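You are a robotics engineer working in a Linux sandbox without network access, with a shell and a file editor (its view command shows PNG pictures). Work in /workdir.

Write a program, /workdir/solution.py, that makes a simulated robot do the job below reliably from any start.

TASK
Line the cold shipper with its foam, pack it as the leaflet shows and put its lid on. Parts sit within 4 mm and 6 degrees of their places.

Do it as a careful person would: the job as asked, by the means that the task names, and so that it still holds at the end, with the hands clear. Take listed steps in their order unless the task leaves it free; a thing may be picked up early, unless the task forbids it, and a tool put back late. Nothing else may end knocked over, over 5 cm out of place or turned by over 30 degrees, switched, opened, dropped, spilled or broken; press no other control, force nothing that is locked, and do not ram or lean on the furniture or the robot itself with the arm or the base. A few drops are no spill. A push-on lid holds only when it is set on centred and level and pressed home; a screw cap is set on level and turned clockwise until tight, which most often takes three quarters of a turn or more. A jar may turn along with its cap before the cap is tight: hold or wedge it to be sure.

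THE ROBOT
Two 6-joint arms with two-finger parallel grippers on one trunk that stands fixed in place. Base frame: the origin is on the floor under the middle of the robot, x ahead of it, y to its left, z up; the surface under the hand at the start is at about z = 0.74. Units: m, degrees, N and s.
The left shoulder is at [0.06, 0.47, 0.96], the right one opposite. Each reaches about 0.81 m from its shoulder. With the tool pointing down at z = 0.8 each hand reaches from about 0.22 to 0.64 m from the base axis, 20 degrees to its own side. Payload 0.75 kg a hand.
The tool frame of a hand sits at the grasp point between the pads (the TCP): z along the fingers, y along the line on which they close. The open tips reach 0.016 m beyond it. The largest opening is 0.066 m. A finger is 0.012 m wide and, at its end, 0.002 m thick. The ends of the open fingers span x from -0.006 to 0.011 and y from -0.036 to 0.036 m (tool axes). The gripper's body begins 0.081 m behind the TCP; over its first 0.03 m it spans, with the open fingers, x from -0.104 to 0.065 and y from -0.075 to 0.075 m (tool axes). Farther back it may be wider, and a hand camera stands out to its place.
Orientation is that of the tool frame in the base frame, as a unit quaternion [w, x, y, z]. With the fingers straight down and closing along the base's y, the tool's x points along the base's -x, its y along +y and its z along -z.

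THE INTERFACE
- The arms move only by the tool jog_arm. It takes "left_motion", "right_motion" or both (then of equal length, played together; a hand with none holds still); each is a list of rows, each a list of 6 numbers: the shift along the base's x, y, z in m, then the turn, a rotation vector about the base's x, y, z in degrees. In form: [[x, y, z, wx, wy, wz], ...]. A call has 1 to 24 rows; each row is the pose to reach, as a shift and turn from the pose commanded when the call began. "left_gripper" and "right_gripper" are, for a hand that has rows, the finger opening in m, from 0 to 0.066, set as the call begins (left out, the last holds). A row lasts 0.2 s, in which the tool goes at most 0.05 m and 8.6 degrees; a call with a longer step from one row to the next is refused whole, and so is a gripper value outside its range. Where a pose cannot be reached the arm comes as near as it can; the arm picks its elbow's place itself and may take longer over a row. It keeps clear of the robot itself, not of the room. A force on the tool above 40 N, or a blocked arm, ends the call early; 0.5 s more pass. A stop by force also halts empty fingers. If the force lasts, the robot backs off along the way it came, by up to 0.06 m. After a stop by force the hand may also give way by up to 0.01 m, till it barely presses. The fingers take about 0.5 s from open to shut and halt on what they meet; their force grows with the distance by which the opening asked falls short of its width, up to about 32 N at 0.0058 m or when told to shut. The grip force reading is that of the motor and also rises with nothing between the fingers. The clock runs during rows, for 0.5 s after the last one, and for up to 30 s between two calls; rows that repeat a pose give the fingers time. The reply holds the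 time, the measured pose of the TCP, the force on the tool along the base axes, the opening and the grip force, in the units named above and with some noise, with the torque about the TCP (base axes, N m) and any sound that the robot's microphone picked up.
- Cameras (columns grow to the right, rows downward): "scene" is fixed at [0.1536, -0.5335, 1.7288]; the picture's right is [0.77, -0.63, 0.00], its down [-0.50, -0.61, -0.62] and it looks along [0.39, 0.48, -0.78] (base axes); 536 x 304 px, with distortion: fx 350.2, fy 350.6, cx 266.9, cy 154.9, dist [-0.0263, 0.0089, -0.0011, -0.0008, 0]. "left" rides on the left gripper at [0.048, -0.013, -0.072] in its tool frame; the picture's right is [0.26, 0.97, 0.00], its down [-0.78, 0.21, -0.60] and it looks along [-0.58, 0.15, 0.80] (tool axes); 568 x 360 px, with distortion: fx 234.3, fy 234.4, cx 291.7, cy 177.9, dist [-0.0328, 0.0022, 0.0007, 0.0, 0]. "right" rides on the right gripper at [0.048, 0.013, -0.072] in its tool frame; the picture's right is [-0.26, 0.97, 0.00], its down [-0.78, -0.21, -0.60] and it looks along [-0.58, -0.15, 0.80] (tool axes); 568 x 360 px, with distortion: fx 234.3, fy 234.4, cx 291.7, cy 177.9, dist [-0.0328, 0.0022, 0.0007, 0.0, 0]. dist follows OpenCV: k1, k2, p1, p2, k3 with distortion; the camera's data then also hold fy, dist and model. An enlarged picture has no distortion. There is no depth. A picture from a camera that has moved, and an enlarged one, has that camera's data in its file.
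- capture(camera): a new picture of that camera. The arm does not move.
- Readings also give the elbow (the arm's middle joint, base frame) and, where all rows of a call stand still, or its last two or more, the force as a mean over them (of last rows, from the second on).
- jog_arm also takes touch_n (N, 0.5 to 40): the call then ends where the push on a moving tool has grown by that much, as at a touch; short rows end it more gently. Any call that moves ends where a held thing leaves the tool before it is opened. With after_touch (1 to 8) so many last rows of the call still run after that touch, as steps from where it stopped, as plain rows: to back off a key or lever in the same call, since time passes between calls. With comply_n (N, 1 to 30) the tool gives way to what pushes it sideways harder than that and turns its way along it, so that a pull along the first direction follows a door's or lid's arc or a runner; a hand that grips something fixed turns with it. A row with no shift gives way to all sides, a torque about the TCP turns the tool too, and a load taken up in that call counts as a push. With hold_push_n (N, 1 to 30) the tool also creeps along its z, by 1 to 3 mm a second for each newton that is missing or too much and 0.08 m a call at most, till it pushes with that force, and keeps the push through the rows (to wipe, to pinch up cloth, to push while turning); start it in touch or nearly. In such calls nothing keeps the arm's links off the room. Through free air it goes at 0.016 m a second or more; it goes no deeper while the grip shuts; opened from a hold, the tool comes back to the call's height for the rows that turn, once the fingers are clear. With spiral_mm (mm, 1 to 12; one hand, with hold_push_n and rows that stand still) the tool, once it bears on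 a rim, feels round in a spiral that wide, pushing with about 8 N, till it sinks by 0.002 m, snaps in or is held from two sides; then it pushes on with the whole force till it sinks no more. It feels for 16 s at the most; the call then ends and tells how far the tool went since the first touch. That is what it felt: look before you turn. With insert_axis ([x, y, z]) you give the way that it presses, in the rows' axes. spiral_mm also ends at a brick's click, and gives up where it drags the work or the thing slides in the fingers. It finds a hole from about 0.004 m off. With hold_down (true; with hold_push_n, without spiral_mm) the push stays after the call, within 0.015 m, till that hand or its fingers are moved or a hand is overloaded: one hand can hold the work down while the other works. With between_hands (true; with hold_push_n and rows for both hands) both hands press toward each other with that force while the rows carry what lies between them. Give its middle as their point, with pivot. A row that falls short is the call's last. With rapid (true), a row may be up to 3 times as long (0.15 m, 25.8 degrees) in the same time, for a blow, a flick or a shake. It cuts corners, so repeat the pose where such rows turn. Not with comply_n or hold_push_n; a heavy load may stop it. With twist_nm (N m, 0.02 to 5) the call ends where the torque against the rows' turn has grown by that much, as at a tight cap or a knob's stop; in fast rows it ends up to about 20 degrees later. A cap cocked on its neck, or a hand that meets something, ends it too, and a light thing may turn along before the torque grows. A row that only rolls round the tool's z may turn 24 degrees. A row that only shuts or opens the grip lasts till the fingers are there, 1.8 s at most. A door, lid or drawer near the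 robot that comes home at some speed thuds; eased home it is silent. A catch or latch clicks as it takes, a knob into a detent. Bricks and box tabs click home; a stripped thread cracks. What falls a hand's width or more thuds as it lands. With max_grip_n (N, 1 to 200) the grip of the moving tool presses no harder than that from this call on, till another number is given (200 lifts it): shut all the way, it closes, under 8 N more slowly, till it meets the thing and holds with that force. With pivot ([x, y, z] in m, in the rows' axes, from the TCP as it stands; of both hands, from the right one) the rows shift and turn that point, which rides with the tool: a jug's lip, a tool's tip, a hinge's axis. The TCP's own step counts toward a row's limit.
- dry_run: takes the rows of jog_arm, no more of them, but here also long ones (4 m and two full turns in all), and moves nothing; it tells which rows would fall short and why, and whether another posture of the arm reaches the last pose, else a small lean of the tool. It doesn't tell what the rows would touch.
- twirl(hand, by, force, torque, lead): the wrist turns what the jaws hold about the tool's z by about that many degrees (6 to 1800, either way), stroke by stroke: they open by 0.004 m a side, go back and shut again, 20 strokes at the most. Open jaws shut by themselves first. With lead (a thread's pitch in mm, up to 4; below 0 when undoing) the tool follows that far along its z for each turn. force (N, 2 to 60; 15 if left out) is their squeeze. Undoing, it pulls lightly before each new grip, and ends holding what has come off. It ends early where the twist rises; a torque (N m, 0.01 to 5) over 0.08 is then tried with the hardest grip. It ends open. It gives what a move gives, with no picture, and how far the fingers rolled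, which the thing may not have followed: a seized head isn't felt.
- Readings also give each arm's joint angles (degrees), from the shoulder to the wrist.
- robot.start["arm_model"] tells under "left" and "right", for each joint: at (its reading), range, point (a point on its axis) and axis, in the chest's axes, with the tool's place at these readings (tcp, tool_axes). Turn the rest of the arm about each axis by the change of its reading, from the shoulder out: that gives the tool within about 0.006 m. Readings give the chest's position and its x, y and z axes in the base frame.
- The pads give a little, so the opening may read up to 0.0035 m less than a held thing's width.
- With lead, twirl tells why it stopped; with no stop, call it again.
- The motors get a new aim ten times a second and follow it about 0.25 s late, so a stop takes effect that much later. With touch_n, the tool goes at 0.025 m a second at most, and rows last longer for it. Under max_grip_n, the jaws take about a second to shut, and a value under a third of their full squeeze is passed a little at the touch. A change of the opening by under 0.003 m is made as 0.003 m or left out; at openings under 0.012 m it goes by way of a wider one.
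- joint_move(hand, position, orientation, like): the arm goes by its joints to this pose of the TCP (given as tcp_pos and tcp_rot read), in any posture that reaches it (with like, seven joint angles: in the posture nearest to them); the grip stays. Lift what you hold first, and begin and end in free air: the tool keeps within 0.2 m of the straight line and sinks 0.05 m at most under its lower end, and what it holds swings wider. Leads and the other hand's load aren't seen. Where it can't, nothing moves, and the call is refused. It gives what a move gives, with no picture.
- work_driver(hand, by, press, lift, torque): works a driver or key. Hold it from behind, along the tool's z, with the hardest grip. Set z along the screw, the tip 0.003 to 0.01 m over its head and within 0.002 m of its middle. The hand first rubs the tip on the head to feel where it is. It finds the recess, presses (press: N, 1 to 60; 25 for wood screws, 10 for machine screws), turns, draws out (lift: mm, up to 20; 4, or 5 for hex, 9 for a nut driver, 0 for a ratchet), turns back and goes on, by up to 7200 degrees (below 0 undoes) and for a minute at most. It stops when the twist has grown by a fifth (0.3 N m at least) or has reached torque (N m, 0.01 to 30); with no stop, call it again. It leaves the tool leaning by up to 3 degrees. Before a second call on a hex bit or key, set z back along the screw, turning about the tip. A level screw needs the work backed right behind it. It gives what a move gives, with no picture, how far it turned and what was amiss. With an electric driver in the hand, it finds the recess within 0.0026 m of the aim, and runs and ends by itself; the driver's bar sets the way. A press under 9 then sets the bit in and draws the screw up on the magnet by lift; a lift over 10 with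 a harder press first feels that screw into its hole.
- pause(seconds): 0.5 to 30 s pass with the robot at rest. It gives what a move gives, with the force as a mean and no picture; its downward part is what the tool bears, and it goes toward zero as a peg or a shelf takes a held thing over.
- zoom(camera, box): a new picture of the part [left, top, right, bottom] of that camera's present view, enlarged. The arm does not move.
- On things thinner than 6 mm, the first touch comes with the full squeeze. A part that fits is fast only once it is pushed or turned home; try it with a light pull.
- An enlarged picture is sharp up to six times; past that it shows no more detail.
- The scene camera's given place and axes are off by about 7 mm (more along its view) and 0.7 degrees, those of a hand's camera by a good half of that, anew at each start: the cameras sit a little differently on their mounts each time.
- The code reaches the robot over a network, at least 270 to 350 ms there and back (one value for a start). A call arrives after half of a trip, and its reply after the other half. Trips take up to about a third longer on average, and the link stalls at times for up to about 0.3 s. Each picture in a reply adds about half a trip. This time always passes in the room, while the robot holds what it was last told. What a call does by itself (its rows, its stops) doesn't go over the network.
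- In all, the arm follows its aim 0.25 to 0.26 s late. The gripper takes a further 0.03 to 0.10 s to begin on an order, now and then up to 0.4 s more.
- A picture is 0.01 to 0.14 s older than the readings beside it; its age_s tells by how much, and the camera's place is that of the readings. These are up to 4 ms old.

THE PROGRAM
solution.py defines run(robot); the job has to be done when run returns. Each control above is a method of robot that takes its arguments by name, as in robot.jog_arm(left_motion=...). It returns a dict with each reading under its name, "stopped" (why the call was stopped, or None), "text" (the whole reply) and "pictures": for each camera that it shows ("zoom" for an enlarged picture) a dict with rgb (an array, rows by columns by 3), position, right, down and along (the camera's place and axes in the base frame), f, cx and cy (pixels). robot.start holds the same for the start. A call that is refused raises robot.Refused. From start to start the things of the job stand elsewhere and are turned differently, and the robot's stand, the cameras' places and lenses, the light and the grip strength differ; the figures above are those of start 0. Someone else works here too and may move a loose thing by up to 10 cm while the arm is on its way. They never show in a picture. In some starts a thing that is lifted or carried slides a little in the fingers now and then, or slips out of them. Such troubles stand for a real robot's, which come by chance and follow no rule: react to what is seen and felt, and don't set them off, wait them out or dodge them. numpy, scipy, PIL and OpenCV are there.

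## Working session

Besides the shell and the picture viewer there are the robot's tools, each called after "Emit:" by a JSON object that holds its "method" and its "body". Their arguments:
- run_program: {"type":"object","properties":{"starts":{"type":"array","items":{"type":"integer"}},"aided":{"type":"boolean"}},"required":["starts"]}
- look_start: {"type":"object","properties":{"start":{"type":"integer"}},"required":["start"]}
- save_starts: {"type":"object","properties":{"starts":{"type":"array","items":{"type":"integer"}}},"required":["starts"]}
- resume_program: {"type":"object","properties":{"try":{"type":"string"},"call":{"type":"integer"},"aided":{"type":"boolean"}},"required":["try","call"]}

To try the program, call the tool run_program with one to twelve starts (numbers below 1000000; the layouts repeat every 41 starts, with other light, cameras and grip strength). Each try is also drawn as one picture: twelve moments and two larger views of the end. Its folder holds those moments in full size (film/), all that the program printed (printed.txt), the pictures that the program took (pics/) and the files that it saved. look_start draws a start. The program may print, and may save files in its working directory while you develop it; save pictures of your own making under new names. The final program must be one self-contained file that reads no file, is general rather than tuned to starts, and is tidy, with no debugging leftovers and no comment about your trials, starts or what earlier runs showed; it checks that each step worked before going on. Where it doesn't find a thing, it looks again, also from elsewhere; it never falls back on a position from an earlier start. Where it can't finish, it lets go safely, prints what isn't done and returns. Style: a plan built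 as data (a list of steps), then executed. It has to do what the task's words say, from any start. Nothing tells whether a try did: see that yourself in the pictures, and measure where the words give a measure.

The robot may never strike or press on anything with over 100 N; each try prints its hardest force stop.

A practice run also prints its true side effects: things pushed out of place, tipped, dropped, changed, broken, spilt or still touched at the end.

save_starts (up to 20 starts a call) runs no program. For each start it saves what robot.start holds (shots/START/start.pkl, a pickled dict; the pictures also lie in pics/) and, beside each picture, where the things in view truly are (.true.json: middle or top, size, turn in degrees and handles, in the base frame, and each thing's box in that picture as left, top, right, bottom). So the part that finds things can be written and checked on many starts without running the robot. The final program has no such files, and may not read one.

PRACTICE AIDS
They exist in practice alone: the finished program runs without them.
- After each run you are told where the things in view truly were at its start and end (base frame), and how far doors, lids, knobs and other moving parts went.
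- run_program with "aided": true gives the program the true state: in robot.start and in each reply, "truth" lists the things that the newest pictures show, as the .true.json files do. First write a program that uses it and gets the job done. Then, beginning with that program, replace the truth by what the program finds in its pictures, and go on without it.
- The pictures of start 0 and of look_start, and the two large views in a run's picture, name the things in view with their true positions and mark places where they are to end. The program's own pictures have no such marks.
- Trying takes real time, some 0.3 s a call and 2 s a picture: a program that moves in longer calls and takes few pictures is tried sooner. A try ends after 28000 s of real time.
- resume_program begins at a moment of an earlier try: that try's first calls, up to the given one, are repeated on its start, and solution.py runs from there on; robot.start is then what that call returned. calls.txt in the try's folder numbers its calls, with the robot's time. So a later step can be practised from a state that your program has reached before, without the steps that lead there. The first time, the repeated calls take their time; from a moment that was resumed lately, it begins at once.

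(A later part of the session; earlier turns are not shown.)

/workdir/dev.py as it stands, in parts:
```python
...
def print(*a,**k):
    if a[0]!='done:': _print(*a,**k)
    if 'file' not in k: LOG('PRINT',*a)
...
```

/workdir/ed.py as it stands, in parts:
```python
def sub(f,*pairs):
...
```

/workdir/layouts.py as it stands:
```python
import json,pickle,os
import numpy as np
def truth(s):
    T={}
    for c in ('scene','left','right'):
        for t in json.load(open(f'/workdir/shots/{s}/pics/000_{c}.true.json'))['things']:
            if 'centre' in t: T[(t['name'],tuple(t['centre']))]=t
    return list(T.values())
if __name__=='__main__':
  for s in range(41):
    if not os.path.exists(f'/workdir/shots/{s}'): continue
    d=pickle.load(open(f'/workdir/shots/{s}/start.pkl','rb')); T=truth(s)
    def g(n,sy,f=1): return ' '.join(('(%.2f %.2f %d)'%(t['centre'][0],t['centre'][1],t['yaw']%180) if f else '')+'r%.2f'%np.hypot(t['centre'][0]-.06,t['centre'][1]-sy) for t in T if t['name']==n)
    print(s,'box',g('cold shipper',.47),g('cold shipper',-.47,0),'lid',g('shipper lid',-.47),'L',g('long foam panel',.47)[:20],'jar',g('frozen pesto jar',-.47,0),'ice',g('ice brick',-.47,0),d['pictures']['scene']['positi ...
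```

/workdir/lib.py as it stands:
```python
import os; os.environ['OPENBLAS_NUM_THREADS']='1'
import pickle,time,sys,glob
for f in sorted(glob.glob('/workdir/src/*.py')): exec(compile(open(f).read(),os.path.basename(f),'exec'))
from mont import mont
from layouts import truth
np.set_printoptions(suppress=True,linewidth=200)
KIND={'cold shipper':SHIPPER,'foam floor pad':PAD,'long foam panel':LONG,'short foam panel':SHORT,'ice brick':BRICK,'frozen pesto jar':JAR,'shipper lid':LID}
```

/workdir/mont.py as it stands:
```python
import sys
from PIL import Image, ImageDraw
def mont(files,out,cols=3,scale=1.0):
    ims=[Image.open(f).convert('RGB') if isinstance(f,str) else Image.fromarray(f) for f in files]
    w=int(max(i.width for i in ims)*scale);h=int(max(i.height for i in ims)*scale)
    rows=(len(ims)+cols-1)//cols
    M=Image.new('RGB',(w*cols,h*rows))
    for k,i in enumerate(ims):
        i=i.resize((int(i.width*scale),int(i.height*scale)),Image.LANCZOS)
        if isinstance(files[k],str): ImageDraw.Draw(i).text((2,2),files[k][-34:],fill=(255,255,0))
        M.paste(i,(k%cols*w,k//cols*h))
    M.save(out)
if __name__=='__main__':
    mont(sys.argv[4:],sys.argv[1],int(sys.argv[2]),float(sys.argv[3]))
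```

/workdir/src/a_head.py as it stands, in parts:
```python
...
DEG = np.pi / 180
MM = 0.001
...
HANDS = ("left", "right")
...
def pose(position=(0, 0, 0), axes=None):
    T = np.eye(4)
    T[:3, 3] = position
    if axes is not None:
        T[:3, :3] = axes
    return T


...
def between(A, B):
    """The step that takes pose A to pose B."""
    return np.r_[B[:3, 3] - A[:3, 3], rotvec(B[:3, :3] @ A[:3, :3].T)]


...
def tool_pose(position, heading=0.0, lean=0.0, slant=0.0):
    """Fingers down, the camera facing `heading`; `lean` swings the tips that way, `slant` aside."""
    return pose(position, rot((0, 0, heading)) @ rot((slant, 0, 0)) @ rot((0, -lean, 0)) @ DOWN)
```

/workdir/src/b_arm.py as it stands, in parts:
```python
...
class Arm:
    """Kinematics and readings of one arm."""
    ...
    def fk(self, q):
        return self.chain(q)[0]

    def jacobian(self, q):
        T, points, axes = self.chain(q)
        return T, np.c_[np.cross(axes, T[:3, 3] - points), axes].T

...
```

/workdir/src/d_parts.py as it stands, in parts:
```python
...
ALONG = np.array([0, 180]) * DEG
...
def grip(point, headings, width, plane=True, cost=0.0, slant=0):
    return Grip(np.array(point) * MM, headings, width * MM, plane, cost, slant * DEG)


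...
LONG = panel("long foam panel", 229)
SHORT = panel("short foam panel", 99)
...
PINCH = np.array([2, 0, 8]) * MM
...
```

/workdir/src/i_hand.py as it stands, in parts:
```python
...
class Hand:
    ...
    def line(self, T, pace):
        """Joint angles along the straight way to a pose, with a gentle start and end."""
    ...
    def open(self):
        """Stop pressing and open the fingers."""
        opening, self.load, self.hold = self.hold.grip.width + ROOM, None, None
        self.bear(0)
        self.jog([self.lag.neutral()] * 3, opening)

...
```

```bash
cd /workdir && cat src/k_choice.py dev.py build.py ed.py lg.sh at.sh
```

```text
# ---------------------------------------------------------------- choosing holds and spots

# `tool` is the hand's pose in the frame of the thing that it holds.
Hold = namedtuple("Hold", "hand grip tool cost key")
LEANS = np.array([0, 10, 20, 30, 40, 50, 62, 74]) * DEG
SLACK = {LONG: 0.055, SHORT: 0.055, PAD: 0.05}  # reach won by gripping foam at a slant
NEVER = 100.0
RELAY_COST = {PAD: 3, LONG: 40, SHORT: 40, BRICK: 3, JAR: 3, LID: 3}
SLIDE_COST = 2.5
ROOM = 26 * MM  # by how much the open fingers are wider than what they take or leave


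def twins(kind):
    """The turns that leave a thing looking the same."""
    return np.array([flat(0, 0, turn, 0) for turn in kind.turns])


def strain(holds, poses, lift, slack=0.0):
    """How awkward each hold (first axis) is for its arm, at and above each of some poses."""
    costs = []
    for hold in holds:
        tool = hold.hand.tool
        T = inv(tool.parent.world()) @ poses @ hold.tool
        arm = T[..., :3, 3] - WRIST * T[..., :3, 2]
        stoop = tool.arm.stretch(arm)[0] - tool.offsets[1]
        arm += (0, 0, lift)
        length = np.linalg.norm(arm, axis=-1)
        roll = wrap(np.arctan2(-T[..., 0, 1], T[..., 1, 1]) - np.arctan2(arm[..., 1], arm[..., 0]))
        bend = np.arccos(np.sum(arm * T[..., :3, 2], -1) / length)
        beyond = (length > REACH - 2 * MM + slack) | (stoop > 67.5 * DEG) | (abs(roll) > 150 * DEG)
        costs.append(excess(length, 0.53, 0.05) + excess(-length, -0.28, 0.04)
                     + excess(abs(roll), 50 * DEG, 55 * DEG) + excess(stoop, 63 * DEG, 3 * DEG)
                     + excess(-bend, -45 * DEG, 15 * DEG) + excess(bend, 115 * DEG, 8 * DEG)
                     + NEVER * beyond)
    return np.array(costs)


def crowding(holds, poses, obstacles, ground=TABLE):
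    """How near each hold (first axis) brings the hand to obstacles, given as (kind, pose)."""
    fingers, body = hand_points(0)
    margin, costs = np.repeat([0, 4 * MM], [len(fingers), len(body)]), []
    for hold in holds:
        apart = np.sign(fingers) * (0, min(hold.grip.width + ROOM, OPEN) / 2, 0)
        points = apply(poses @ hold.tool, np.r_[fingers + apart, body])
        gap = points[..., 2] - ground
        for kind, T in obstacles:
            local = apply(inv(T), points)
            near = np.all(np.abs(local - kind.size * (0, 0, 0.5)) < kind.size / 2 + 0.013, -1)
            for solid in kind.solids if near.any() else ():
                gap[near] = np.minimum(gap[near], solid.gap(local[near]))
        gap = np.min(gap - margin, -1)
        costs.append(excess(-gap, -9 * MM, 4 * MM) + NEVER * (gap < -1 * MM))
    return np.array(costs)


def cheapest(holds, costs, count):
    order = np.argsort(costs)[:count]
    return [holds[k] for k in order], costs[order]


class Chooser:
    """Weighs holds, and spots on the bench, by how easy they make the steps that are left."""

    def __init__(self, world):
        self.world, self.uses = world, Counter()

    def holds(self, thing, grips, hands):
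        """All ways to hold a thing, and their costs, which grow each time that one is tried."""
        holds = []
        for hand, spot in product(hands, grips):
            for heading, lean in product(spot.headings, LEANS):
                key = thing, hand, id(spot), heading, lean
                tool = tool_pose(spot.point, heading, lean, spot.slant) @ pose(-PINCH)
                cost = spot.cost + (lean / (30 * DEG)) ** 2 + 0.3 * self.uses[key] ** 2
                holds.append(Hold(hand, spot, tool, cost, key))
        return holds, np.array([hold.cost for hold in holds])

    def obstacles(self, without):
        return [(thing.kind, thing.world()) for thing in self.world.things
                if thing.solids and thing not in without]

    def taking(self, thing, grips=None, ignored=()):
        """Holds on a thing where it is, each turned to its best side, and their costs."""
        if hand := self.world.holder(thing):
            return [hand.hold], np.zeros(1)
        free = [hand for hand in self.world.hands if not hand.load]
        holds, cost = self.holds(thing, grips or thing.kind.grips, free)
        turns = np.eye(4)[None] if thing is self.world.shipper else twins(thing.kind)
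        poses, slack = thing.world() @ turns, SLACK.get(thing.kind, 0)
        cost = (strain(holds, poses, 0.015, slack) + cost[:, None]
                + crowding(holds, poses, self.obstacles([thing, *ignored])))
        turned = zip(holds, turns[cost.argmin(1)])
        return [hold._replace(tool=turn @ hold.tool) for hold, turn in turned], cost.min(1)

    @staticmethod
    def placing(step, holds, shippers, slack=0.0):
        """Costs by hold, pose of the shipper and twin, of putting a step's part in."""
        seats = step.seat @ twins(step.kind)
        packed = [(SHIPPER, np.eye(4))] + [(s.kind, s.seat) for s in PLAN[:PLAN.index(step)]]
        return (strain(holds, shippers[:, None] @ seats, step.gates[0, 2] + 0.01, slack)
                + crowding(holds, seats, packed, ground=0)[:, None])

    def ways(self, step, thing, shippers):
        """Costs, by pose of the shipper, of a step done in one go and done by way of the bench.

        A part can change hands only in the middle of the bench, so that has to be free for it."""
        holds, taking = self.taking(thing)
        later, relay = self.holds(thing, thing.kind.grips, self.world.hands)
        relay += taking.min() + RELAY_COST[thing.kind] * (1 + self.uses[thing]) ** 2
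        change = np.outer([hold.hand is not holds[taking.argmin()].hand for hold in later],
                          excess(-abs(shippers[:, 1, 3]), -0.08, 0.025))
        return (np.min(self.placing(step, holds, shippers).min(2) + taking[:, None], 0),
                np.min(self.placing(step, later, shippers).min(2) + relay[:, None] + change, 0))

    def direct(self, step, thing):
        """The best hold to carry a part to its seat with."""
        holds, taking = self.taking(thing)
        placing = self.placing(step, holds, self.world.shipper.world()[None])
        return holds[np.argmin(taking + placing.min((1, 2)))]

    def seat(self, step, hold):
        """The seat of a step, turned the way that suits a hold best."""
        cost = self.placing(step, [hold], self.world.shipper.world()[None], slack=6 * MM)[0, 0]
        if cost.min() >= NEVER:
            raise Trouble("the shipper is out of reach")
        return step.seat @ twins(step.kind)[cost.argmin()]

    def margins(self, thing, poses):
        """How far a thing at some poses is from the bench's edge, the things and all else."""
        length, width, _ = thing.kind.size / 2
        foot = grid(np.linspace(-length, length, 9), np.linspace(-width, width, 6), [0])
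        points = apply(poses, foot)
        return [m.min(-1) for m in self.world.bench.margins(points, self.world.standing(thing))]

    def free_spots(self, thing):
        """Poses on the bench that have room for a thing, and their costs."""
        spots = np.array([flat(*spot) for spot in grid(
            np.arange(0.26, 0.62, 0.015), np.arange(-0.35, 0.5, 0.015),
            np.arange(0, 2 * np.pi / len(thing.kind.turns) - DEG, 30 * DEG))])
        edge, things, clutter = self.margins(thing, spots)
        cost = (excess(-edge, -0.025, 0.02) + excess(-things, -0.06, 0.025)
                + np.minimum(excess(-clutter, -0.04, 0.01), 30)
                + np.linalg.norm((spots - thing.world())[:, :2, 3], axis=1) / 0.3)
        free = (edge > -0.15 * thing.kind.size[1]) & (things > 0.015)
        return spots[free], cost[free]

    def relay(self, step, thing):
        """A hold and a free spot from where the part can then go in at one go."""
        spots, cost = self.free_spots(thing)
        spots = spots[:, None] @ twins(thing.kind)
        later, onward = self.holds(thing, thing.kind.grips, self.world.hands)
        onward += self.placing(step, later, self.world.shipper.world()[None]).min((1, 2))
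        holds, taking = cheapest(*self.taking(thing), 30)
        later, onward = cheapest(later, onward, 60)
        down = strain(holds, spots, 0.015, slack=-8 * MM) + taking[:, None, None] + cost[:, None]
        up = strain(later, spots, 0.015, slack=-8 * MM) + onward[:, None, None]
        few = np.argsort(down.min((0, 2)) + np.minimum(up.min((0, 2)), 50))[:160:4]
        down = down[:, few] + crowding(holds, spots[few], self.obstacles([thing]))
        up = up[:, few] + crowding(later, spots[few], self.obstacles([thing]))
        cost = down + np.minimum(up.min((0, 2)), 50)[:, None]
        best, spot, twin = np.unravel_index(cost.argmin(), cost.shape)
        self.uses[thing] += 1
        if cost.min() >= (NEVER if self.world.holder(thing) else 50):
            raise Trouble(f"there is no spot to set the {thing.name} down on")
        return holds[best], spots[few[spot], twin]

    def slide(self, thing, effort):
        """A hold and a spot to slide a thing to, or None if that does not pay.

        `effort` tells what the further work costs with the thing at each of some poses."""
        holds, taking = self.taking(thing, thing.kind.tugs)
        if taking.min() >= NEVER:
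            return None
        here, steps = thing.world(), np.arange(-15, 16) * 0.015
        moves = grid(steps, steps, [0], [0], [0], np.arange(-6, 7) * 15 * DEG)
        least = np.minimum(np.ravel(self.margins(thing, here)) - 2 * MM, (-0.02, 0.012, 0.012))
        for share in 1, 0.25, 0.5, 0.75, 1:
            spots = np.array([moved(here, share * move) for move in moves])
            margins = np.array(self.margins(thing, spots))
            free = np.all(margins.T >= least, 1)
            moves, spots, (edge, things, clutter) = moves[free], spots[free], margins[:, free]
        *then, now = effort(np.r_[spots, [here]])
        cost = (SLIDE_COST + np.linalg.norm(moves * np.repeat([10, 1.2], 3), axis=1)
                + excess(-edge, -0.01, 0.015) + excess(-np.minimum(things, clutter), -0.04, 0.015))
        cost = strain(holds, spots, 0.015) + taking[:, None] + cost
        few = np.argsort(cost.min(0) + then)[:12]
        cost = cost[:, few] + crowding(holds, spots[few], self.obstacles(thing.family()))
        total = np.where(cost < NEVER, cost + np.array(then)[few], np.inf)
        best, spot = np.unravel_index(total.argmin(), total.shape)
        return (thing, holds[best], spots[few[spot]]) if total.min() < now else None

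    def shipper_slide(self, remaining):
        """A slide of the shipper that eases the remaining steps or frees the way to a part."""
        shipper, part = self.world.shipper, remaining[0][1]
        if part.parent is shipper:
            return None
        holds, taking = cheapest(*self.taking(part, ignored=shipper.family()), 3)
        bulk = [(member.kind, inv(shipper.world()) @ member.world()) for member in shipper.family()]

        def effort(spots):
            hindrance = crowding(holds, np.linalg.inv(spots) @ part.world(), bulk, ground=0)
            return np.min(hindrance.T + taking, 1) + sum(
                np.minimum(*self.ways(step, thing, spots)) for step, thing in remaining)

        return self.slide(shipper, effort)

    def part_slide(self, thing):
        """A slide that brings a part on the bench near enough to be picked up."""
        holds, cost = self.holds(thing, thing.kind.grips, self.world.hands)
        return self.slide(thing, lambda spots: np.min(
            strain(holds, spots[:, None] @ twins(thing.kind), 0.015, -0.01).min(2).T + cost, 1))
# ---- dev instrumentation
import time,pickle,os,traceback
np.set_printoptions(suppress=True,linewidth=200)
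class DEV: truth={}; log=open('log.txt','w',buffering=1); n=0; calls=0; world=None; t0=time.time(); moves=[]; clock=0
def LOG(*a): print('[%d %.0f]'%(DEV.calls,DEV.clock),*a,file=DEV.log)
TN={'cold shipper':SHIPPER,'foam floor pad':PAD,'long foam panel':LONG,'short foam panel':SHORT,'ice brick':BRICK,'frozen pesto jar':JAR,'shipper lid':LID}
U6=np.repeat([MM,DEG],3)
def F(v,n=1): return '('+' '.join('%.*f'%(n,x) for x in np.ravel(v))+')'
def terr(th):
    if not isinstance(th,Thing): return ''
    c=apply(th.world(),(0,0,th.kind.size[2]/2)); ts=[t for t in DEV.truth if TN.get(t['name']) is th.kind and 'centre' in t]
    if not ts: return ''
    t=min(ts,key=lambda t:np.linalg.norm(c-t['centre']))
    return 'err%s yaw %.1f tilt %.1f/%s'%(F((c-t['centre'])/MM),wrap(yaw_of(th.world())-(t['yaw']+90*(th.kind is BRICK))*DEG,2*np.pi/len(th.kind.turns))/DEG*(th.kind is not JAR),np.arccos(min(1,th.world()[2,2]))/DEG,t.get('tilt'))
class Spy:
    def __init__(s,r): s.r=r; s.start=r.start; s.Refused=r.Refused
    def __getattr__(s,n):
        def f(**kw):
            r=getattr(s.r,n)(**kw); DEV.calls+=1; DEV.clock=r.get('clock',DEV.clock)
            if r.get('truth') and r.get('pictures'): DEV.truth=r['truth']
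            ex=[l for l in r['text'].split('\n') if l and not l.startswith(('stops so far','left_','right_','chest','clock','left joints','right joints'))]
            if ex and n not in('capture','zoom') and not ex[0].startswith('The arm went'): LOG('TEXT',n,ex)
            return r
        return f
def patch(cls,name):
    def deco(f):
        old=getattr(cls,name); setattr(cls,name,lambda self,*a,**k:f(old,self,*a,**k))
    return deco
os.makedirs('v',exist_ok=True)
@patch(Picture,'__init__')
def _(old,self,data,camera):
    old(self,data,camera); self.id=DEV.n; DEV.n+=1; self.data=data; self.over=np.array(data['rgb'],np.uint8)
    cv2.imwrite('v/%03d.jpg'%self.id,self.over[...,::-1])
@patch(Fit,'__init__')
def _(old,self,belief,frames,pictures,**k):
    old(self,belief,frames,pictures,**k)
    if frames[0].name=='finger' and self.good() or not self.support: return
    belief.trial=self.trial; e=terr(frames[0]); belief.trial=np.zeros(len(self.trial))
    LOG('  fit',frames[0].name,['%s%d'%(p.camera.name[0],p.id) for p in pictures],'q%.2f w%.2f s%.0f z%.1f'%(self.quality,self.weakest,self.support,self.surprise),'' if self.good() else 'BAD','d'+F(self.trial[frames[0].slot][:6]/U6),'sq%.2f'%(frames[0].squash+self.trial[frames[0].slot][6]) if frames[0].squash else '',e)
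    if len(frames)>1 and frames[0].name!='finger' and self.good():
        ow,bo=self.gather('owner'),self.gather('bold'); mm=np.minimum(self.match/0.5,1)
        LOG('  mem',' '.join('%s:%d/%d'%(f.name[:2],100*mm[(ow==i)&bo].mean(),((ow==i)&bo).sum()) for i,f in enumerate(frames) if ((ow==i)&bo).any()))
    if not self.good(0.7) and self.support>0 and os.path.exists('/workdir/DUMP'):
        pickle.dump((belief,frames,[(p.data,p.camera) for p in pictures],k),open('v/f%03d_%s.pkl'%(pictures[0].id,frames[0].name.replace(' ','_')),'wb'))
    j=0
    for o in self.outlines:
        m=self.match[j:j+len(o.points)]; j+=len(m); p=o.picture
        for u,mm,b in zip(p.pixels(o.plane),m,o.bold): cv2.circle(p.over,tuple(int(v) for v in u*16),12,((255,255,0) if b else (0,255,255)) if mm>0.25 else (255,0,0),-1,cv2.LINE_AA,4)
        cv2.imwrite('v/%03d.jpg'%p.id,p.over[...,::-1])
@patch(Hand,'glide')
def _(old,self,T,*a,**k):
    q0=self.arm.q; p0=self.tool.world(); m=old(self,T,*a,**k)
    LOG(' glide',self.name[0],F(T[:3,3]/MM,0),'by',F((T-p0)[:3,3]/MM,0),'miss',F(m/U6),'F',F(self.reply[self.name+'_wrist_force'],0),'w%.1f'%(self.arm.width/MM))
    DEV.moves.append((self.name,q0,self.joints(T),self.arm.ik(self.arm.command,self.arm.q),self.arm.q,k.get('free',True),self.load and self.load.name,self.reply[self.name+'_wrist_force']+self.reply[self.name+'_wrist_torque']))
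    return m
@patch(World,'search')
def _(old,self,thing,picture,*a,**k):
    r=old(self,thing,picture,*a,**k); LOG('search',thing.name,picture.id,*((F(r[0][:2,3],3),'%.0f'%(yaw_of(r[0])/DEG)) if r else ('none',))); return r
@patch(World,'__init__')
def _(old,self,r): DEV.world=self; old(self,r)
def rel(world,th):
    """estimated and true pose of a thing in the shipper's frame"""
    B=world.shipper.world(); L=inv(B)@th.world()@pose((0,0,th.kind.size[2]/2)); c=(B@L)[:3,3]
    b=[t for t in DEV.truth if t['name']=='cold shipper' and 'centre' in t]; ts=[t for t in DEV.truth if TN.get(t['name']) is th.kind and 'centre' in t]
    s='est'+F(L[:3,3]/MM)+' yaw %.1f tilt %.1f'%(wrap(yaw_of(L),np.pi/2)/DEG,np.arccos(min(1,L[2,2]))/DEG)
    if b and ts:
        b=b[0]; t=min(ts,key=lambda t:np.linalg.norm(c-t['centre'])); y=yaw_of(B)+wrap(b['yaw']*DEG-yaw_of(B),np.pi)
        s+=' true'+F(apply(inv(flat(*b['centre'][:2],y)),t['centre'])/MM)+' yaw %.0f tilt %s'%(wrap(t['yaw']-b['yaw'],90),t.get('tilt'))
    return s
@patch(Job,'check_load')
def _(old,self,hand,*p):
    r=old(self,hand,*p); LOG('REL',rel(self.world,hand.load)); return r
@patch(Job,'release')
def _(old,self,hand,host=None):
    th=hand.load; r=old(self,hand,host)
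    if host: LOG('PLACED',th.name,rel(self.world,th))
    return r
@patch(Job,'grasp')
def _(old,self,thing,hold,**k):
    T=thing.world()@hold.tool
    LOG('GRASP',thing.name,hold.hand.name,F(T[:3,3],3),'head %.0f lean %.0f w%.0f'%(np.arctan2(-T[0,1],T[1,1])/DEG,np.arccos(-T[2,2])/DEG,hold.grip.width/MM)); return old(self,thing,hold,**k)
DEV.colours=[]
@patch(World,'pictures')
def _(old,self,*a):
    DEV.pending=old(self,*a); return DEV.pending
DEV.pending=[]
@patch(Hand,'jog')
def _(old,self,*a,**k):
    for p in DEV.pending:
        px=np.random.uniform(8,p.size-9,(1500,2)); eye=p.camera.world()[:3,3]
        R=[p.camera.belief.cast(eye,p.rays(px+d)) for d in ((0,0),(5,0),(-5,0),(0,5),(0,-5))]
        ok=np.all([(r[1]==R[0][1])&(r[3]==R[0][3]) for r in R],0)&(R[0][3]>=0)
        P=eye+R[0][0][:,None]*p.rays(px); ok&=(R[0][3]>0)|(np.linalg.norm(P-DEV.world.shipper.middle(),axis=1)<0.22)&(P[:,0]>0.36)&(P[:,0]<0.6)
        f=p.features()[px[:,1].astype(int),px[:,0].astype(int)]
        DEV.colours.append((p.id,p.camera.name,R[0][1][ok].astype(np.int8),f[ok].astype(np.float16)))
    DEV.pending=[]
    return old(self,*a,**k)
_print=print
def print(*a,**k):
    if a[0]!='done:': _print(*a,**k)
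    if 'file' not in k: LOG('PRINT',*a)
_run=globals().get('run')
def run(robot):
    try: _run(Spy(robot))
    except Exception: print(*[l for l in traceback.format_exc().split('\n') if l[:4]!='    ' and not l.endswith((' _','<lambda>'))][-6:])
    pickle.dump(DEV.colours,open('colours.pkl','wb')); pickle.dump(DEV.moves,open('moves.pkl','wb'))
    print('calls',DEV.calls,'pics',DEV.n,'clock %.0f real %.0f cpu %.0f'%(DEV.clock,time.time()-DEV.t0,time.process_time()))
import glob,sys
s=''.join(open(f).read() for f in sorted(glob.glob('/workdir/src/*.py')))
for extra in sys.argv[1:]: s+='\n\n'+open(f'/workdir/{extra}.py').read()
open('/workdir/solution.py','w').write(s); print(len(s.split('\n')),'lines')
import ast,builtins,symtable
src=''.join(open(f).read() for f in sorted(glob.glob('/workdir/src/*.py')))
top=symtable.symtable(src,'s','exec'); G={x.get_name() for x in top.get_symbols() if x.is_assigned() and x.get_name()[0].isupper() or x.is_imported() or x.is_namespace()}
def walk(t):
    for c in t.get_children():
        for x in c.get_symbols():
            n=x.get_name()
            if c.get_type()=='function' and x.is_local() and n in G: print('shadow',n,'in',c.get_name(),c.get_lineno())
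            if x.is_global() and n not in G and not hasattr(builtins,n): print('undefined',n,'in',c.get_name())
        walk(c)
walk(top)
import re
for n in sorted(set(re.findall(r'def (\w+)',src))|G):
    if len(re.findall(r'\b'+n+r'\b',src))<2 and n!='run': print('unused',n)
print('long lines',[i+1 for i,l in enumerate(src.split('\n')) if len(l)>100])
def sub(f,*pairs):
    p='/workdir/'+(f if f.endswith('.py') else 'src/'+f+'.py'); s=open(p).read()
    for a,b in zip(pairs[::2],pairs[1::2]):
        if isinstance(a,tuple):
            assert s.count(a[0])==1,(f,a[0],s.count(a[0])); i=s.index(a[0]); j=s.index(a[1],i) if a[1] else len(s); s=s[:i]+b+s[j:]
        else:
            assert s.count(a)==1,(f,a,s.count(a)); s=s.replace(a,b)
    open(p,'w').write(s)
#!/bin/bash
# lg.sh RUN START FROM TO [grep -v pattern]
awk -F'[][ ]' -v a=$3 -v b=$4 '$2>=a && $2<=b' /workdir/runs/$1_start$2/log.txt | grep -v -E "${5:-ZZZZ}" | sed -E 's/  +/ /g; s/cold shipper/box/; s/ foam panel//; s/-0\.0([ )])/0\1/g; s/([ (])0\.0([ )])/\10\2/g; s/^\[([0-9]+) [0-9]+\]/\1/'"; s/'//g" | cut -c1-160
#!/bin/bash
# at.sh RUN START PATTERN BEFORE AFTER [exclude] [nth]
n=$(grep -E "$3" /workdir/runs/$1_start$2/log.txt | sed -n "${7:-1}p" | sed -E 's/^\[([0-9]+).*/\1/')
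/workdir/lg.sh $1 $2 $((n-$4)) $((n+$5)) "${6:-ZZZZ}" | sed -E 's/ tilt 0.0\/0//' | cut -c1-135
```

```bash
cd /workdir && grep -nE "GRASP|PLACED|PRINT" runs/019_start16/log.txt | cut -c1-170 | head -40; ./at.sh 019 16 "PLACED short" 22 1 "mem" 1
```

```text
44:[19 42] GRASP cold shipper left (0.426 0.069 0.808) head 25 lean 0 w3
54:[33 68] GRASP foam floor pad left (0.337 0.255 0.812) head -1 lean 20 w12
89:[61 116] PLACED foam floor pad est(-0.7 3.2 110.9) yaw 0.1 tilt 1.9 true(1.1 -0.9 48.0) yaw 0 tilt 0
90:[61 116] GRASP foam floor pad left (0.350 -0.009 0.879) head -96 lean 18 w12
120:[75 136] PRINT trouble: the fingers did not close on the foam floor pad
122:[77 140] GRASP foam floor pad right (0.350 -0.011 0.879) head 85 lean 22 w12
155:[94 165] PRINT trouble: the fingers did not close on the foam floor pad
157:[96 169] GRASP foam floor pad right (0.350 -0.011 0.879) head 85 lean 22 w12
189:[112 187] PRINT trouble: the fingers did not close on the foam floor pad
191:[114 191] GRASP foam floor pad left (0.350 -0.009 0.879) head -95 lean 18 w12
206:[120 198] PRINT trouble: the foam floor pad is not where it was
232:[132 234] GRASP long foam panel left (0.530 0.272 0.830) head -90 lean 0 w18
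273:[171 293] PLACED long foam panel est(-0.8 59.3 63.9) yaw 0.4 tilt 0.3 true(-0.2 59.2 64.0) yaw 0 tilt 0
274:[171 293] GRASP long foam panel left (0.585 0.276 0.830) head -90 lean 30 w18
316:[213 357] PLACED long foam panel est(0.9 -59.4 64.3) yaw 0.0 tilt 1.0 true(1.1 -58.2 64.0) yaw 0 tilt 0
317:[213 357] GRASP short foam panel left (0.475 0.212 0.830) head -90 lean 30 w18
361:[253 417] PLACED short foam panel est(100.1 -1.2 64.5) yaw -0.0 tilt 1.6 true(80.4 0.4 59.0) yaw 0 tilt 38
362:[253 417] GRASP short foam panel right (0.460 -0.022 0.847) head 84 lean 21 w18
377:[266 440] PRINT trouble: the fingers did not close on the short foam panel
379:[268 444] GRASP short foam panel right (0.460 -0.022 0.847) head 84 lean 20 w18
393:[280 458] PRINT trouble: the fingers did not close on the short foam panel
395:[282 461] GRASP short foam panel right (0.460 -0.022 0.847) head 84 lean 20 w18
409:[294 474] PRINT trouble: the fingers did not close on the short foam panel
411:[296 478] GRASP short foam panel right (0.460 -0.022 0.847) head 84 lean 20 w18
425:[308 491] PRINT trouble: the fingers did not close on the short foam panel
427:[310 495] GRASP short foam panel right (0.460 -0.024 0.847) head 84 lean 30 w18
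441:[322 509] PRINT trouble: the fingers did not close on the short foam panel
443:[324 513] GRASP short foam panel right (0.460 -0.024 0.847) head 84 lean 30 w18
459:[335 522] PRINT trouble: the short foam panel is not where it was
561:[380 602] GRASP short foam panel right (0.439 -0.112 0.830) head 96 lean 30 w18
584:[398 631] PRINT trouble: the fingers did not close on the short foam panel
588:[401 639] PRINT done: lay the floor pad in
589:[401 639] PRINT done: stand the first long panel in
590:[401 639] PRINT done: stand the second long panel in
591:[401 639] PRINT NOT done: stand the first short panel in
592:[401 639] PRINT NOT done: stand the second short panel in
593:[401 639] PRINT NOT done: put the first ice brick in its slot
594:[401 639] PRINT NOT done: put the second ice brick in its slot
595:[401 639] PRINT NOT done: put the first jar in its pocket
596:[401 639] PRINT NOT done: put the second jar in its pocket
233 fit box [l113, s114, r115] q0.90 w0.88 s79 z1.7 d(-0.1 -0.4 0 0 0 -0.1) err(-4.6 -5.0 0) yaw -0.2
233 fit short [l113, s114, r115] q0.97 w0.82 s66 z1.3 d(-0.2 0 -0.3 0 0.2 0) sq-0.40 err(-5.2 -6.1 -0.2) yaw 0.3 tilt 0.2/0
233 REL est(100.9 1.0 167.8) yaw 0.5 tilt 0.2 true(101.4 1.6 168.0) yaw 0 tilt 0
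234 glide l (450 -19 944) by (1 -1 -4) miss (-1.3 1.7 -4.7 0.7 0.8 -0.2) F (1 -1 1) w9.5
235 glide l (450 -19 944) by (-1 2 -5) miss (0.3 0.8 0.5 0.1 0 0.1) F (-13 12 -4) w9.5
236 glide l (450 -19 924) by (0 1 -19) miss (0.3 -0.1 0.4 -0.2 -0.1 0.1) F (2 -3 3) w9.5
237 glide l (454 -19 861) by (4 -1 -63) miss (0.8 -0.6 1.4 -0.6 -0.1 0) F (2 -2 3) w9.5
240 fit box [l116, s117, r118] q0.94 w0.93 s92 z4.4 d(0.2 0.8 0 0 0 0.1) err(-4.2 -4.3 0) yaw -0.1
240 fit short [l116, s117, r118] q0.91 w0.68 s37 z1.5 d(0.5 0 0.6 0.1 -0.5 -0.1) sq-0.41 err(-5.0 -6.5 0.4) yaw -0.1 tilt 0.5/0
240 REL est(103.8 -1.1 80.4) yaw 0 tilt 0.5 true(104.5 0.9 80.0) yaw 0 tilt 0
241 glide l (455 -19 857) by (2 1 -2) miss (1.2 -0.7 2.0 -0.3 -0.1 0.2) F (-2 1 2) w9.5
242 glide l (455 -19 857) by (1 -1 2) miss (-1.0 1.3 -3.9 0 -0.1 -0.1) F (-0 -0 -4) w9.5
243 glide l (455 -19 857) by (-1 1 -4) miss (-0.4 -1.3 2.9 -0.2 -0.1 -0.4) F (13 -13 -2) w9.5
244 glide l (455 -19 857) by (-0 -1 3) miss (-0.1 -0.9 -1.7 0.1 0.1 -0.2) F (2 -2 -5) w9.5
245 glide l (455 -19 840) by (-0 -1 -19) miss (0.4 -1.6 -2.5 0 -0.4 -0.4) F (-6 5 6) w9.5
248 fit box [l119, s120, r121] q0.91 w0.87 s87 z4.9 d(0.2 1.1 0 0 0.0 0.4) err(-4.8 -4.3 0) yaw -0.7
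248 fit short [l119, s120, r121] q0.92 w0.72 s31 z0.8 d(-0.4 0 -0.2 0 0.4 0) sq-0.41 err(-5.1 -6.3 1.5) yaw 0.3 tilt 0.6/1
248 REL est(104.3 -0.7 64.5) yaw 0 tilt 0.6 true(104.4 0.1 63.0) yaw -1 tilt 1
250 glide l (453 -18 897) by (0 0 55) miss (-0.6 -0.6 1.6 -0.3 0 0.2) F (-2 0 -5) w44.5
253 fit box [l122, s123, r124] q0.66 w0.74 s74 z8.7 d(11.0 1.0 0 0 0 -0.5) err(-5.7 -4.4 0) yaw -0.2
253 fit box [l122, s123, r124] q0.77 w0.74 s75 z4.6 d(11.3 0.9 0 0 0 -0.5) err(-5.5 -4.5 0) yaw -0.2
253 PLACED short est(100.1 -1.2 64.5) yaw 0 tilt 1.6 true(80.4 0.4 59.0) yaw 0 tilt 38
253 GRASP short right (0.460 -0.022 0.847) head 84 lean 21 w18
254 glide l (250 190 1000) by (-203 209 105) miss (1.0 -2.1 -2.8 0.4 -0.4 0) F (5 -5 1) w66.0
```

```bash
cd /workdir && python3 mont.py /tmp/m.png 3 1 runs/019_start16/v/{119,120,121,122,123,124}.jpg; ls runs/019_start16/ | head; sed -n 247,252p runs/019_start16/calls.txt | cut -c1-400
```

```text
calls.txt
colours.pkl
film
film.png
log.txt
moves.pkl
pics
printed.txt
solution.py
v
247 412.2 s zoom
248 412.7 s zoom
249 414.8 s jog_arm
250 417.3 s jog_arm
251 417.6 s capture
252 418.2 s zoom
```

View /tmp/m.png

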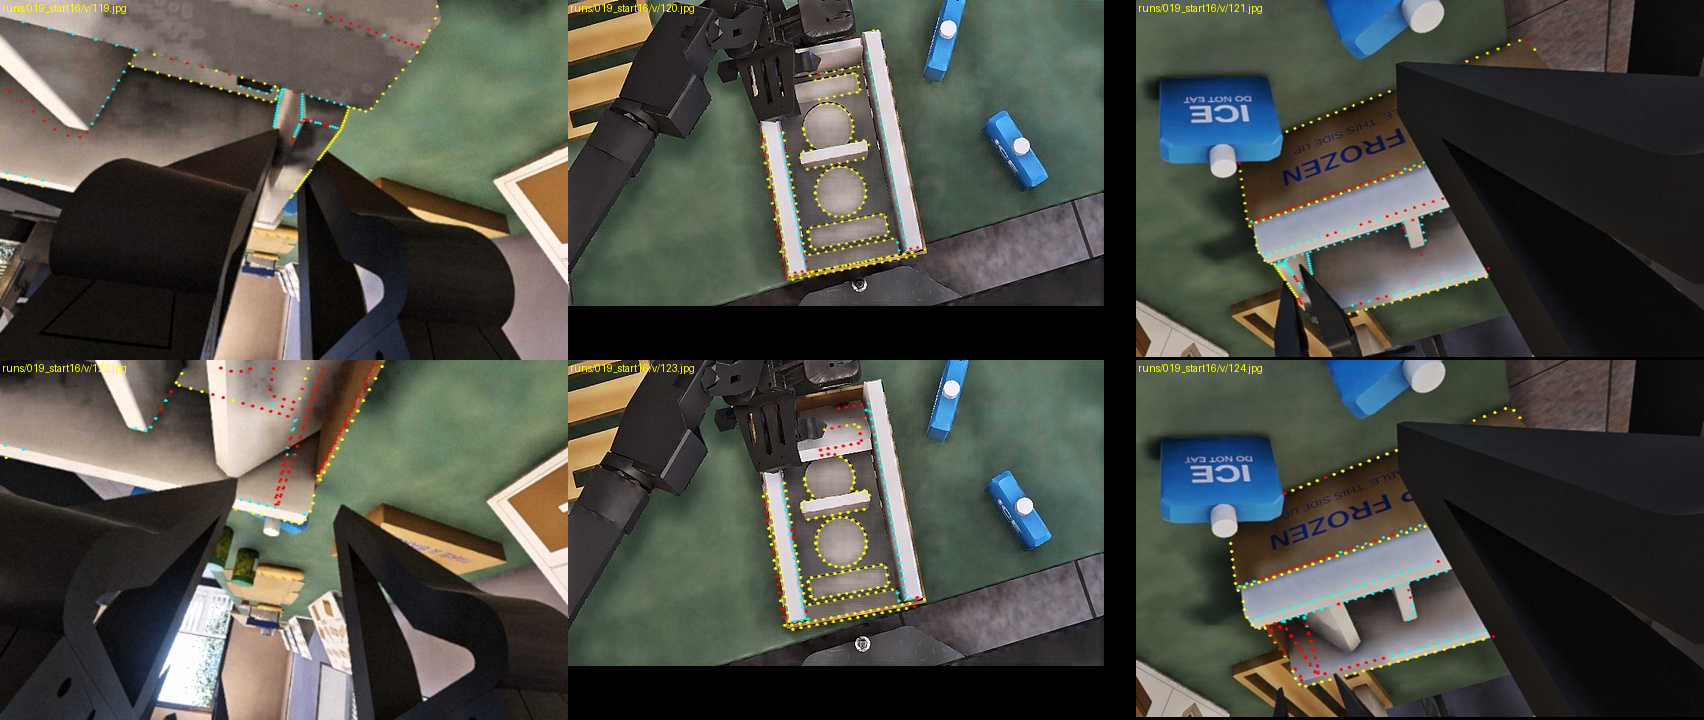

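```bash
cd /workdir && cp -r src old/src_ctx6 && python3 - <<'E'
from ed import sub
sub('l_job','PAD, (0, 0, 4, 0), [78])','PAD, (0, 0, 4, 0), [78, 0])')
sub('d_parts','[grip((0, 0, 82), ALONG, 18)]','[grip((0, 0, 83), ALONG, 18)]')
sub('k_choice','''                tool = tool_pose(spot.point, heading, lean, spot.slant) @ pose(-PINCH)
''','''                point = spot.point + (0, 0, RISE.get(thing.kind, 0) * np.sin(lean))
                tool = tool_pose(point, heading, lean, spot.slant) @ pose(-PINCH)
''','NEVER = 100.0\n','''RISE = {LONG: 0.006, SHORT: 0.006}  # keeps slanting fingertips above the shipper's wall
NEVER = 100.0
''')
E
ls a_*.py t_*.py; cat a_k.py | head -40; ls runs | tr '\n' ' ' | cut -c1-1500
```

```text
a_cl.py
a_col.py
a_col2.py
a_fric.py
a_fric2.py
a_fric3.py
a_k.py
a_mem.py
a_rel.py
t_find.py
t_fric.py
t_mov.py
t_plan.py
t_press.py
t_reach.py
t_rel.py
t_survey.py
from lib import *
for f in sorted(glob.glob('runs/014*/moves.pkl')):
    M=pickle.load(open(f,'rb')); st=int(f.split('start')[1].split('/')[0])
    start=pickle.load(open(f'shots/{st}/start.pkl','rb'))
    arms={h:Arm(h,start) for h in HANDS}; E=[]
    for h,q0,qt,C,q,free,load,W in M:
        a=arms[h]; T,J=a.jacobian(q); m=between(T,a.fk(qt))
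        if free: E.append(np.r_[m/np.repeat([MM,DEG],3),np.linalg.norm(qt-q0)/DEG])
        if m[2]<-0.02: print(st,h,load,'dq',((qt-q)/DEG).round(1),'tau',(J.T@W).round(1),'lever',J[2].round(2),'W',W)
    E=np.array(E); print(st,'miss sd small',E[E[:,6]<2,:6].std(0).round(2),'big',E[E[:,6]>2,:6].std(0).round(2))
003_start0 004_start0 005_start0 006_start1 007_start0 008_start7 009_start0 009_start1 009_start18 009_start5 009_start9 010_start18 010_start23 010_start5 010_start7 011_start3 011_start9 012_start3 013_start20 013_start3 014_start2 014_start3 014_start6 014_start9 015_start1 015_start10 015_start12 015_start13 015_start14 015_start15 015_start5 015_start8 016_start1 016_start10 016_start15 016_start5 016_start8 017_start0 017_start1 017_start10 017_start11 017_start15 017_start23 017_start28 017_start4 017_start5 017_start7 018_start15 019_start0 019_start12 019_start13 019_start14 019_start16 019_start23 019_start28 019_start4 019_start5 019_start7 
```

```bash
cd /workdir && cat lib.py | head -20; cat > a_lag.py <<'E'
from lib import *
import sys
for f in sorted(glob.glob('runs/01[79]*/moves.pkl')):
    M=pickle.load(open(f,'rb')); st=int(f.split('start')[1].split('/')[0])
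    start=pickle.load(open(f'shots/{st}/start.pkl','rb'))
    for hh in HANDS:
        a=Arm(hh,start); E=[]; X=[];Y=[]
        for h,q0,qt,C,q,free,load,W in M:
            if h!=hh or not free: continue
            T,J=a.jacobian(q); m=between(T,a.fk(qt))
            E.append(np.r_[m/np.repeat([MM,DEG],3),np.linalg.norm(qt-q0)/DEG])
            X.append(q-q0);Y.append(C-q)
        E=np.array(E);X=np.array(X)/DEG;Y=np.array(Y)/DEG
        fr=[ (np.median(Y[X[:,j]>1,j])-np.median(Y[X[:,j]<-1,j]))/2 for j in range(6)]
        print(f[5:16],hh[0],len(E),'small',np.sqrt((E[E[:,6]<3,:3]**2).mean(0)).round(1),'big',np.sqrt((E[E[:,6]>3,:3]**2).mean(0)).round(1),'fric',np.round(fr,2))
E
python3 a_lag.py 2>/dev/null
```

```text
import os; os.environ['OPENBLAS_NUM_THREADS']='1'
import pickle,time,sys,glob
for f in sorted(glob.glob('/workdir/src/*.py')): exec(compile(open(f).read(),os.path.basename(f),'exec'))
from mont import mont
from layouts import truth
np.set_printoptions(suppress=True,linewidth=200)
KIND={'cold shipper':SHIPPER,'foam floor pad':PAD,'long foam panel':LONG,'short foam panel':SHORT,'ice brick':BRICK,'frozen pesto jar':JAR,'shipper lid':LID}
017_start0/ l 113 small [0.6 0.8 1.5] big [0.7 0.8 1.8] fric [0.17 0.7  0.39 0.13 0.11 0.33]
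017_start0/ r 52 small [0.4 0.5 1. ] big [0.8 0.7 1.1] fric [0.33 0.65 0.45 0.07 0.12 0.32]
017_start1/ l 94 small [0.8 0.7 1.3] big [0.8 0.9 1.9] fric [0.22 0.59 0.34 0.11 0.12 0.23]
017_start1/ r 55 small [0.8 0.9 1.1] big [1.  0.8 1. ] fric [ 0.24  0.75  0.53  0.3  -0.04  0.47]
017_start10 l 71 small [0.5 0.5 0.6] big [0.7 0.8 1. ] fric [0.29 0.6  0.38 0.08 0.1  0.29]
017_start10 r 59 small [0.5 0.5 0.7] big [0.8 0.8 1. ] fric [0.33 0.61 0.54 0.23 0.07 0.4 ]
017_start11 l 120 small [0.5 0.4 0.8] big [0.6 0.8 1.2] fric [0.26 0.61 0.48 0.17 0.09 0.33]
017_start11 r 44 small [1.2 0.7 2.3] big [0.5 0.7 1. ] fric [0.3  0.8  0.46 0.18 0.01 0.37]
017_start15 l 85 small [0.7 0.7 1.3] big [0.8 1.1 1.1] fric [0.34 0.74 0.38 0.12 0.05 0.14]
017_start15 r 64 small [0.8 0.9 1.6] big [0.7 1.1 1.6] fric [0.37 0.57 0.48 0.06 0.16 0.3 ]
017_start23 l 89 small [0.7 0.7 1. ] big [1.  1.  1.8] fric [0.34 0.67 0.47 0.11 0.1  0.31]
017_start23 r 54 small [0.9 0.8 3.3] big [1.1 1.  2.2] fric [0.25 0.82 0.31 0.17 0.05 0.43]
017_start28 l 87 small [0.5 0.6 1.1] big [0.8 0.7 1.8] fric [0.27 0.76 0.51 0.2  0.11 0.33]
017_start28 r 30 small [0.4 0.7 0.5] big [0.5 0.7 0.8] fric [0.41 0.56 0.44 0.19 0.13 0.33]
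017_start4/ l 105 small [0.5 0.5 1. ] big [0.7 0.7 1.3] fric [ 0.26  0.67  0.47 -0.04  0.08  0.18]
017_start4/ r 54 small [0.4 0.7 1. ] big [0.6 0.7 1. ] fric [0.26 0.74 0.42 0.21 0.08 0.26]
017_start5/ l 121 small [0.8 0.7 1.4] big [1.1 1.2 1.2] fric [0.23 0.65 0.41 0.05 0.04 0.25]
017_start5/ r 32 small [0.7 0.6 0.6] big [0.9 1.  1.2] fric [0.27 0.56 0.55 0.05 0.19 0.33]
017_start7/ l 113 small [0.8 0.8 1.3] big [0.9 0.8 1. ] fric [0.36 0.74 0.27 0.14 0.03 0.27]
017_start7/ r 117 small [0.8 0.7 1.2] big [0.8 0.7 1.4] fric [0.34 0.78 0.4  0.2  0.08 0.32]
019_start0/ l 51 small [1.1 1.3 1.5] big [0.7 0.9 0.8] fric [0.23 0.19 0.39 0.01 0.01 0.2 ]
019_start0/ r 34 small [nan nan nan] big [0.8 0.9 1. ] fric [0.37 0.2  0.5   nan 0.21 0.19]
019_start12 l 145 small [0.9 0.6 1.3] big [1.  0.9 1.6] fric [0.25 0.66 0.44 0.14 0.04 0.29]
019_start12 r 65 small [0.7 0.7 1.2] big [1.1 0.9 1. ] fric [0.29 0.66 0.4  0.19 0.15 0.36]
019_start13 l 61 small [0.7 0.6 1.3] big [0.9 0.8 1.3] fric [0.33 0.6  0.24 0.15 0.06 0.36]
019_start13 r 76 small [0.7 0.8 1.1] big [1.  0.9 1. ] fric [0.34 0.42 0.42 0.04 0.1  0.28]
019_start14 l 124 small [0.8 0.9 1.5] big [1.  1.1 1.9] fric [0.25 0.59 0.32 0.04 0.12 0.29]
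019_start14 r 69 small [0.6 0.6 1.2] big [1.1 1.1 1. ] fric [0.34 0.65 0.37 0.21 0.14 0.4 ]
019_start16 l 68 small [0.8 0.8 1.8] big [1.  1.1 1. ] fric [ 0.37  0.69  0.47  0.04 -0.02  0.36]
019_start16 r 51 small [0.8 0.5 0.9] big [0.8 0.9 1.3] fric [0.43 0.76 0.39 0.04 0.07 0.17]
019_start23 l 107 small [0.7 0.7 1.2] big [1.  0.9 1.8] fric [0.39 0.65 0.38 0.06 0.15 0.3 ]
019_start23 r 75 small [1.  0.7 1.3] big [1.  1.  1.4] fric [0.34 0.73 0.34 0.02 0.03 0.3 ]
019_start28 l 128 small [1.  0.6 1.7] big [0.7 0.7 2. ] fric [0.27 0.66 0.41 0.09 0.08 0.31]
019_start28 r 60 small [0.3 0.6 0.4] big [0.7 0.7 1. ] fric [0.34 0.65 0.44 0.16 0.12 0.29]
019_start4/ l 120 small [0.5 0.7 1.3] big [0.7 0.8 1.2] fric [0.32 0.65 0.37 0.05 0.   0.24]
019_start4/ r 71 small [0.5 0.4 0.9] big [0.6 0.7 0.9] fric [0.25 0.75 0.45 0.12 0.09 0.28]
019_start5/ l 127 small [1.  0.7 1.6] big [1.1 1.  1.8] fric [0.26 0.69 0.34 0.1  0.06 0.28]
019_start5/ r 72 small [0.6 1.2 0.9] big [1.  1.  1.2] fric [0.24 0.72 0.47 0.1  0.13 0.36]
019_start7/ l 79 small [0.5 0.7 1.6] big [0.8 0.8 0.9] fric [0.38 0.81 0.32 0.05 0.03 0.24]
019_start7/ r 98 small [0.7 0.7 1.4] big [0.9 0.8 1.1] fric [0.3  0.61 0.42 0.14 0.11 0.19]
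```

```bash
cd /workdir && cat > a_lag2.py <<'E'
from lib import *
import matplotlib; matplotlib.use('Agg'); import matplotlib.pyplot as plt
S=[]
for f in sorted(glob.glob('runs/01[679]*/moves.pkl')):
    M=pickle.load(open(f,'rb')); st=int(f.split('start')[1].split('/')[0])
    start=pickle.load(open(f'shots/{st}/start.pkl','rb'))
    for hh in HANDS:
        a=Arm(hh,start); S.append((f,a,[m for m in M if m[0]==hh and m[3] is not None]))
pickle.dump([(f,a.hand,m) for f,a,m in S],open('/tmp/S.pkl','wb'))
fig,ax=plt.subplots(3,4,figsize=(18,11))
k=0
for f,a,M in S:
    if not any(s in f for s in ('019_start16','019_start12','019_start28','019_start14')) or a.hand!='left': continue
    for j in range(3):
        q=np.array([m[4][j] for m in M])/DEG; dq=np.array([m[4][j]-m[1][j] for m in M])/DEG; y=np.array([m[3][j]-m[4][j] for m in M])/DEG
        ok=np.array([m[5] and (m[6] is None or 'foam' in m[6]) for m in M])
        for sel,c in((dq>1,'r'),((dq>0.05)&(dq<=1),'orange'),(dq<-1,'b'),((dq<-0.05)&(dq>=-1),'c')):
            ax[j,k].plot(q[sel&ok],y[sel&ok],'.',color=c)
        ax[j,k].set_title(f[5:16]+' j%d'%j)
    k+=1
plt.tight_layout();plt.savefig('/tmp/m.png',dpi=80)
E
python3 a_lag2.py
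```

```text
Traceback (most recent call last):
  File "/workdir/a_lag2.py", line 2, in <module>
    import matplotlib; matplotlib.use('Agg'); import matplotlib.pyplot as plt
    ^^^^^^^^^^^^^^^^^
ModuleNotFoundError: No module named 'matplotlib'
```

```bash
cd /workdir && cat > plot.py <<'E'
import numpy as np,cv2
def plot(series,title='',size=(420,300),xr=None,yr=None):
    im=np.full((size[1],size[0],3),255,np.uint8)
    X=np.concatenate([s[0] for s in series]);Y=np.concatenate([s[1] for s in series])
    xr=xr or (X.min(),X.max()); yr=yr or (Y.min(),Y.max())
    def P(x,y): return int(10+(x-xr[0])/(xr[1]-xr[0])*(size[0]-20)),int(size[1]-10-(y-yr[0])/(yr[1]-yr[0])*(size[1]-35))
    cv2.line(im,P(xr[0],0),P(xr[1],0),(200,200,200));cv2.line(im,P(0,yr[0]),P(0,yr[1]),(200,200,200))
    for x,y,c in series:
        for a,b in zip(x,y): cv2.circle(im,P(a,b),2,c,-1)
    cv2.putText(im,'%s x[%.2f %.2f] y[%.2f %.2f]'%(title,*xr,*yr),(4,14),0,0.42,(0,0,0)); cv2.rectangle(im,(0,0),size,(0,0,0))
    return im
def save(rows,f='/tmp/m.png'): cv2.imwrite(f,np.vstack([np.hstack(r) for r in rows]))
E
cat > a_lag2.py <<'E'
from lib import *
from plot import *
S=[]
for f in sorted(glob.glob('runs/01[679]*/moves.pkl')):
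    M=pickle.load(open(f,'rb')); st=int(f.split('start')[1].split('/')[0])
    start=pickle.load(open(f'shots/{st}/start.pkl','rb'))
    for hh in HANDS:
        a=Arm(hh,start); S.append((f,a,[m for m in M if m[0]==hh and m[3] is not None]))
if __name__=='__main__':
  R=[[],[],[]]
  for f,a,M in S:
    if not any(s in f for s in ('019_start16','019_start12','019_start28','019_start14')) or a.hand!='left': continue
    for j in range(3):
        q=np.array([m[4][j] for m in M])/DEG; dq=np.array([m[4][j]-m[1][j] for m in M])/DEG; y=np.array([m[3][j]-m[4][j] for m in M])/DEG
        ok=np.array([m[5] and (m[6] is None or 'foam' in m[6]) for m in M])
        R[j].append(plot([(q[sel&ok],y[sel&ok],c) for sel,c in((dq>1,(0,0,255)),((dq>0.05)&(dq<=1),(0,160,255)),(dq<-1,(255,0,0)),((dq<-0.05)&(dq>=-1),(200,200,0)))],f[5:16]+' j%d'%j))
  save(R)
E
python3 a_lag2.py
```

```text
(no output)
```

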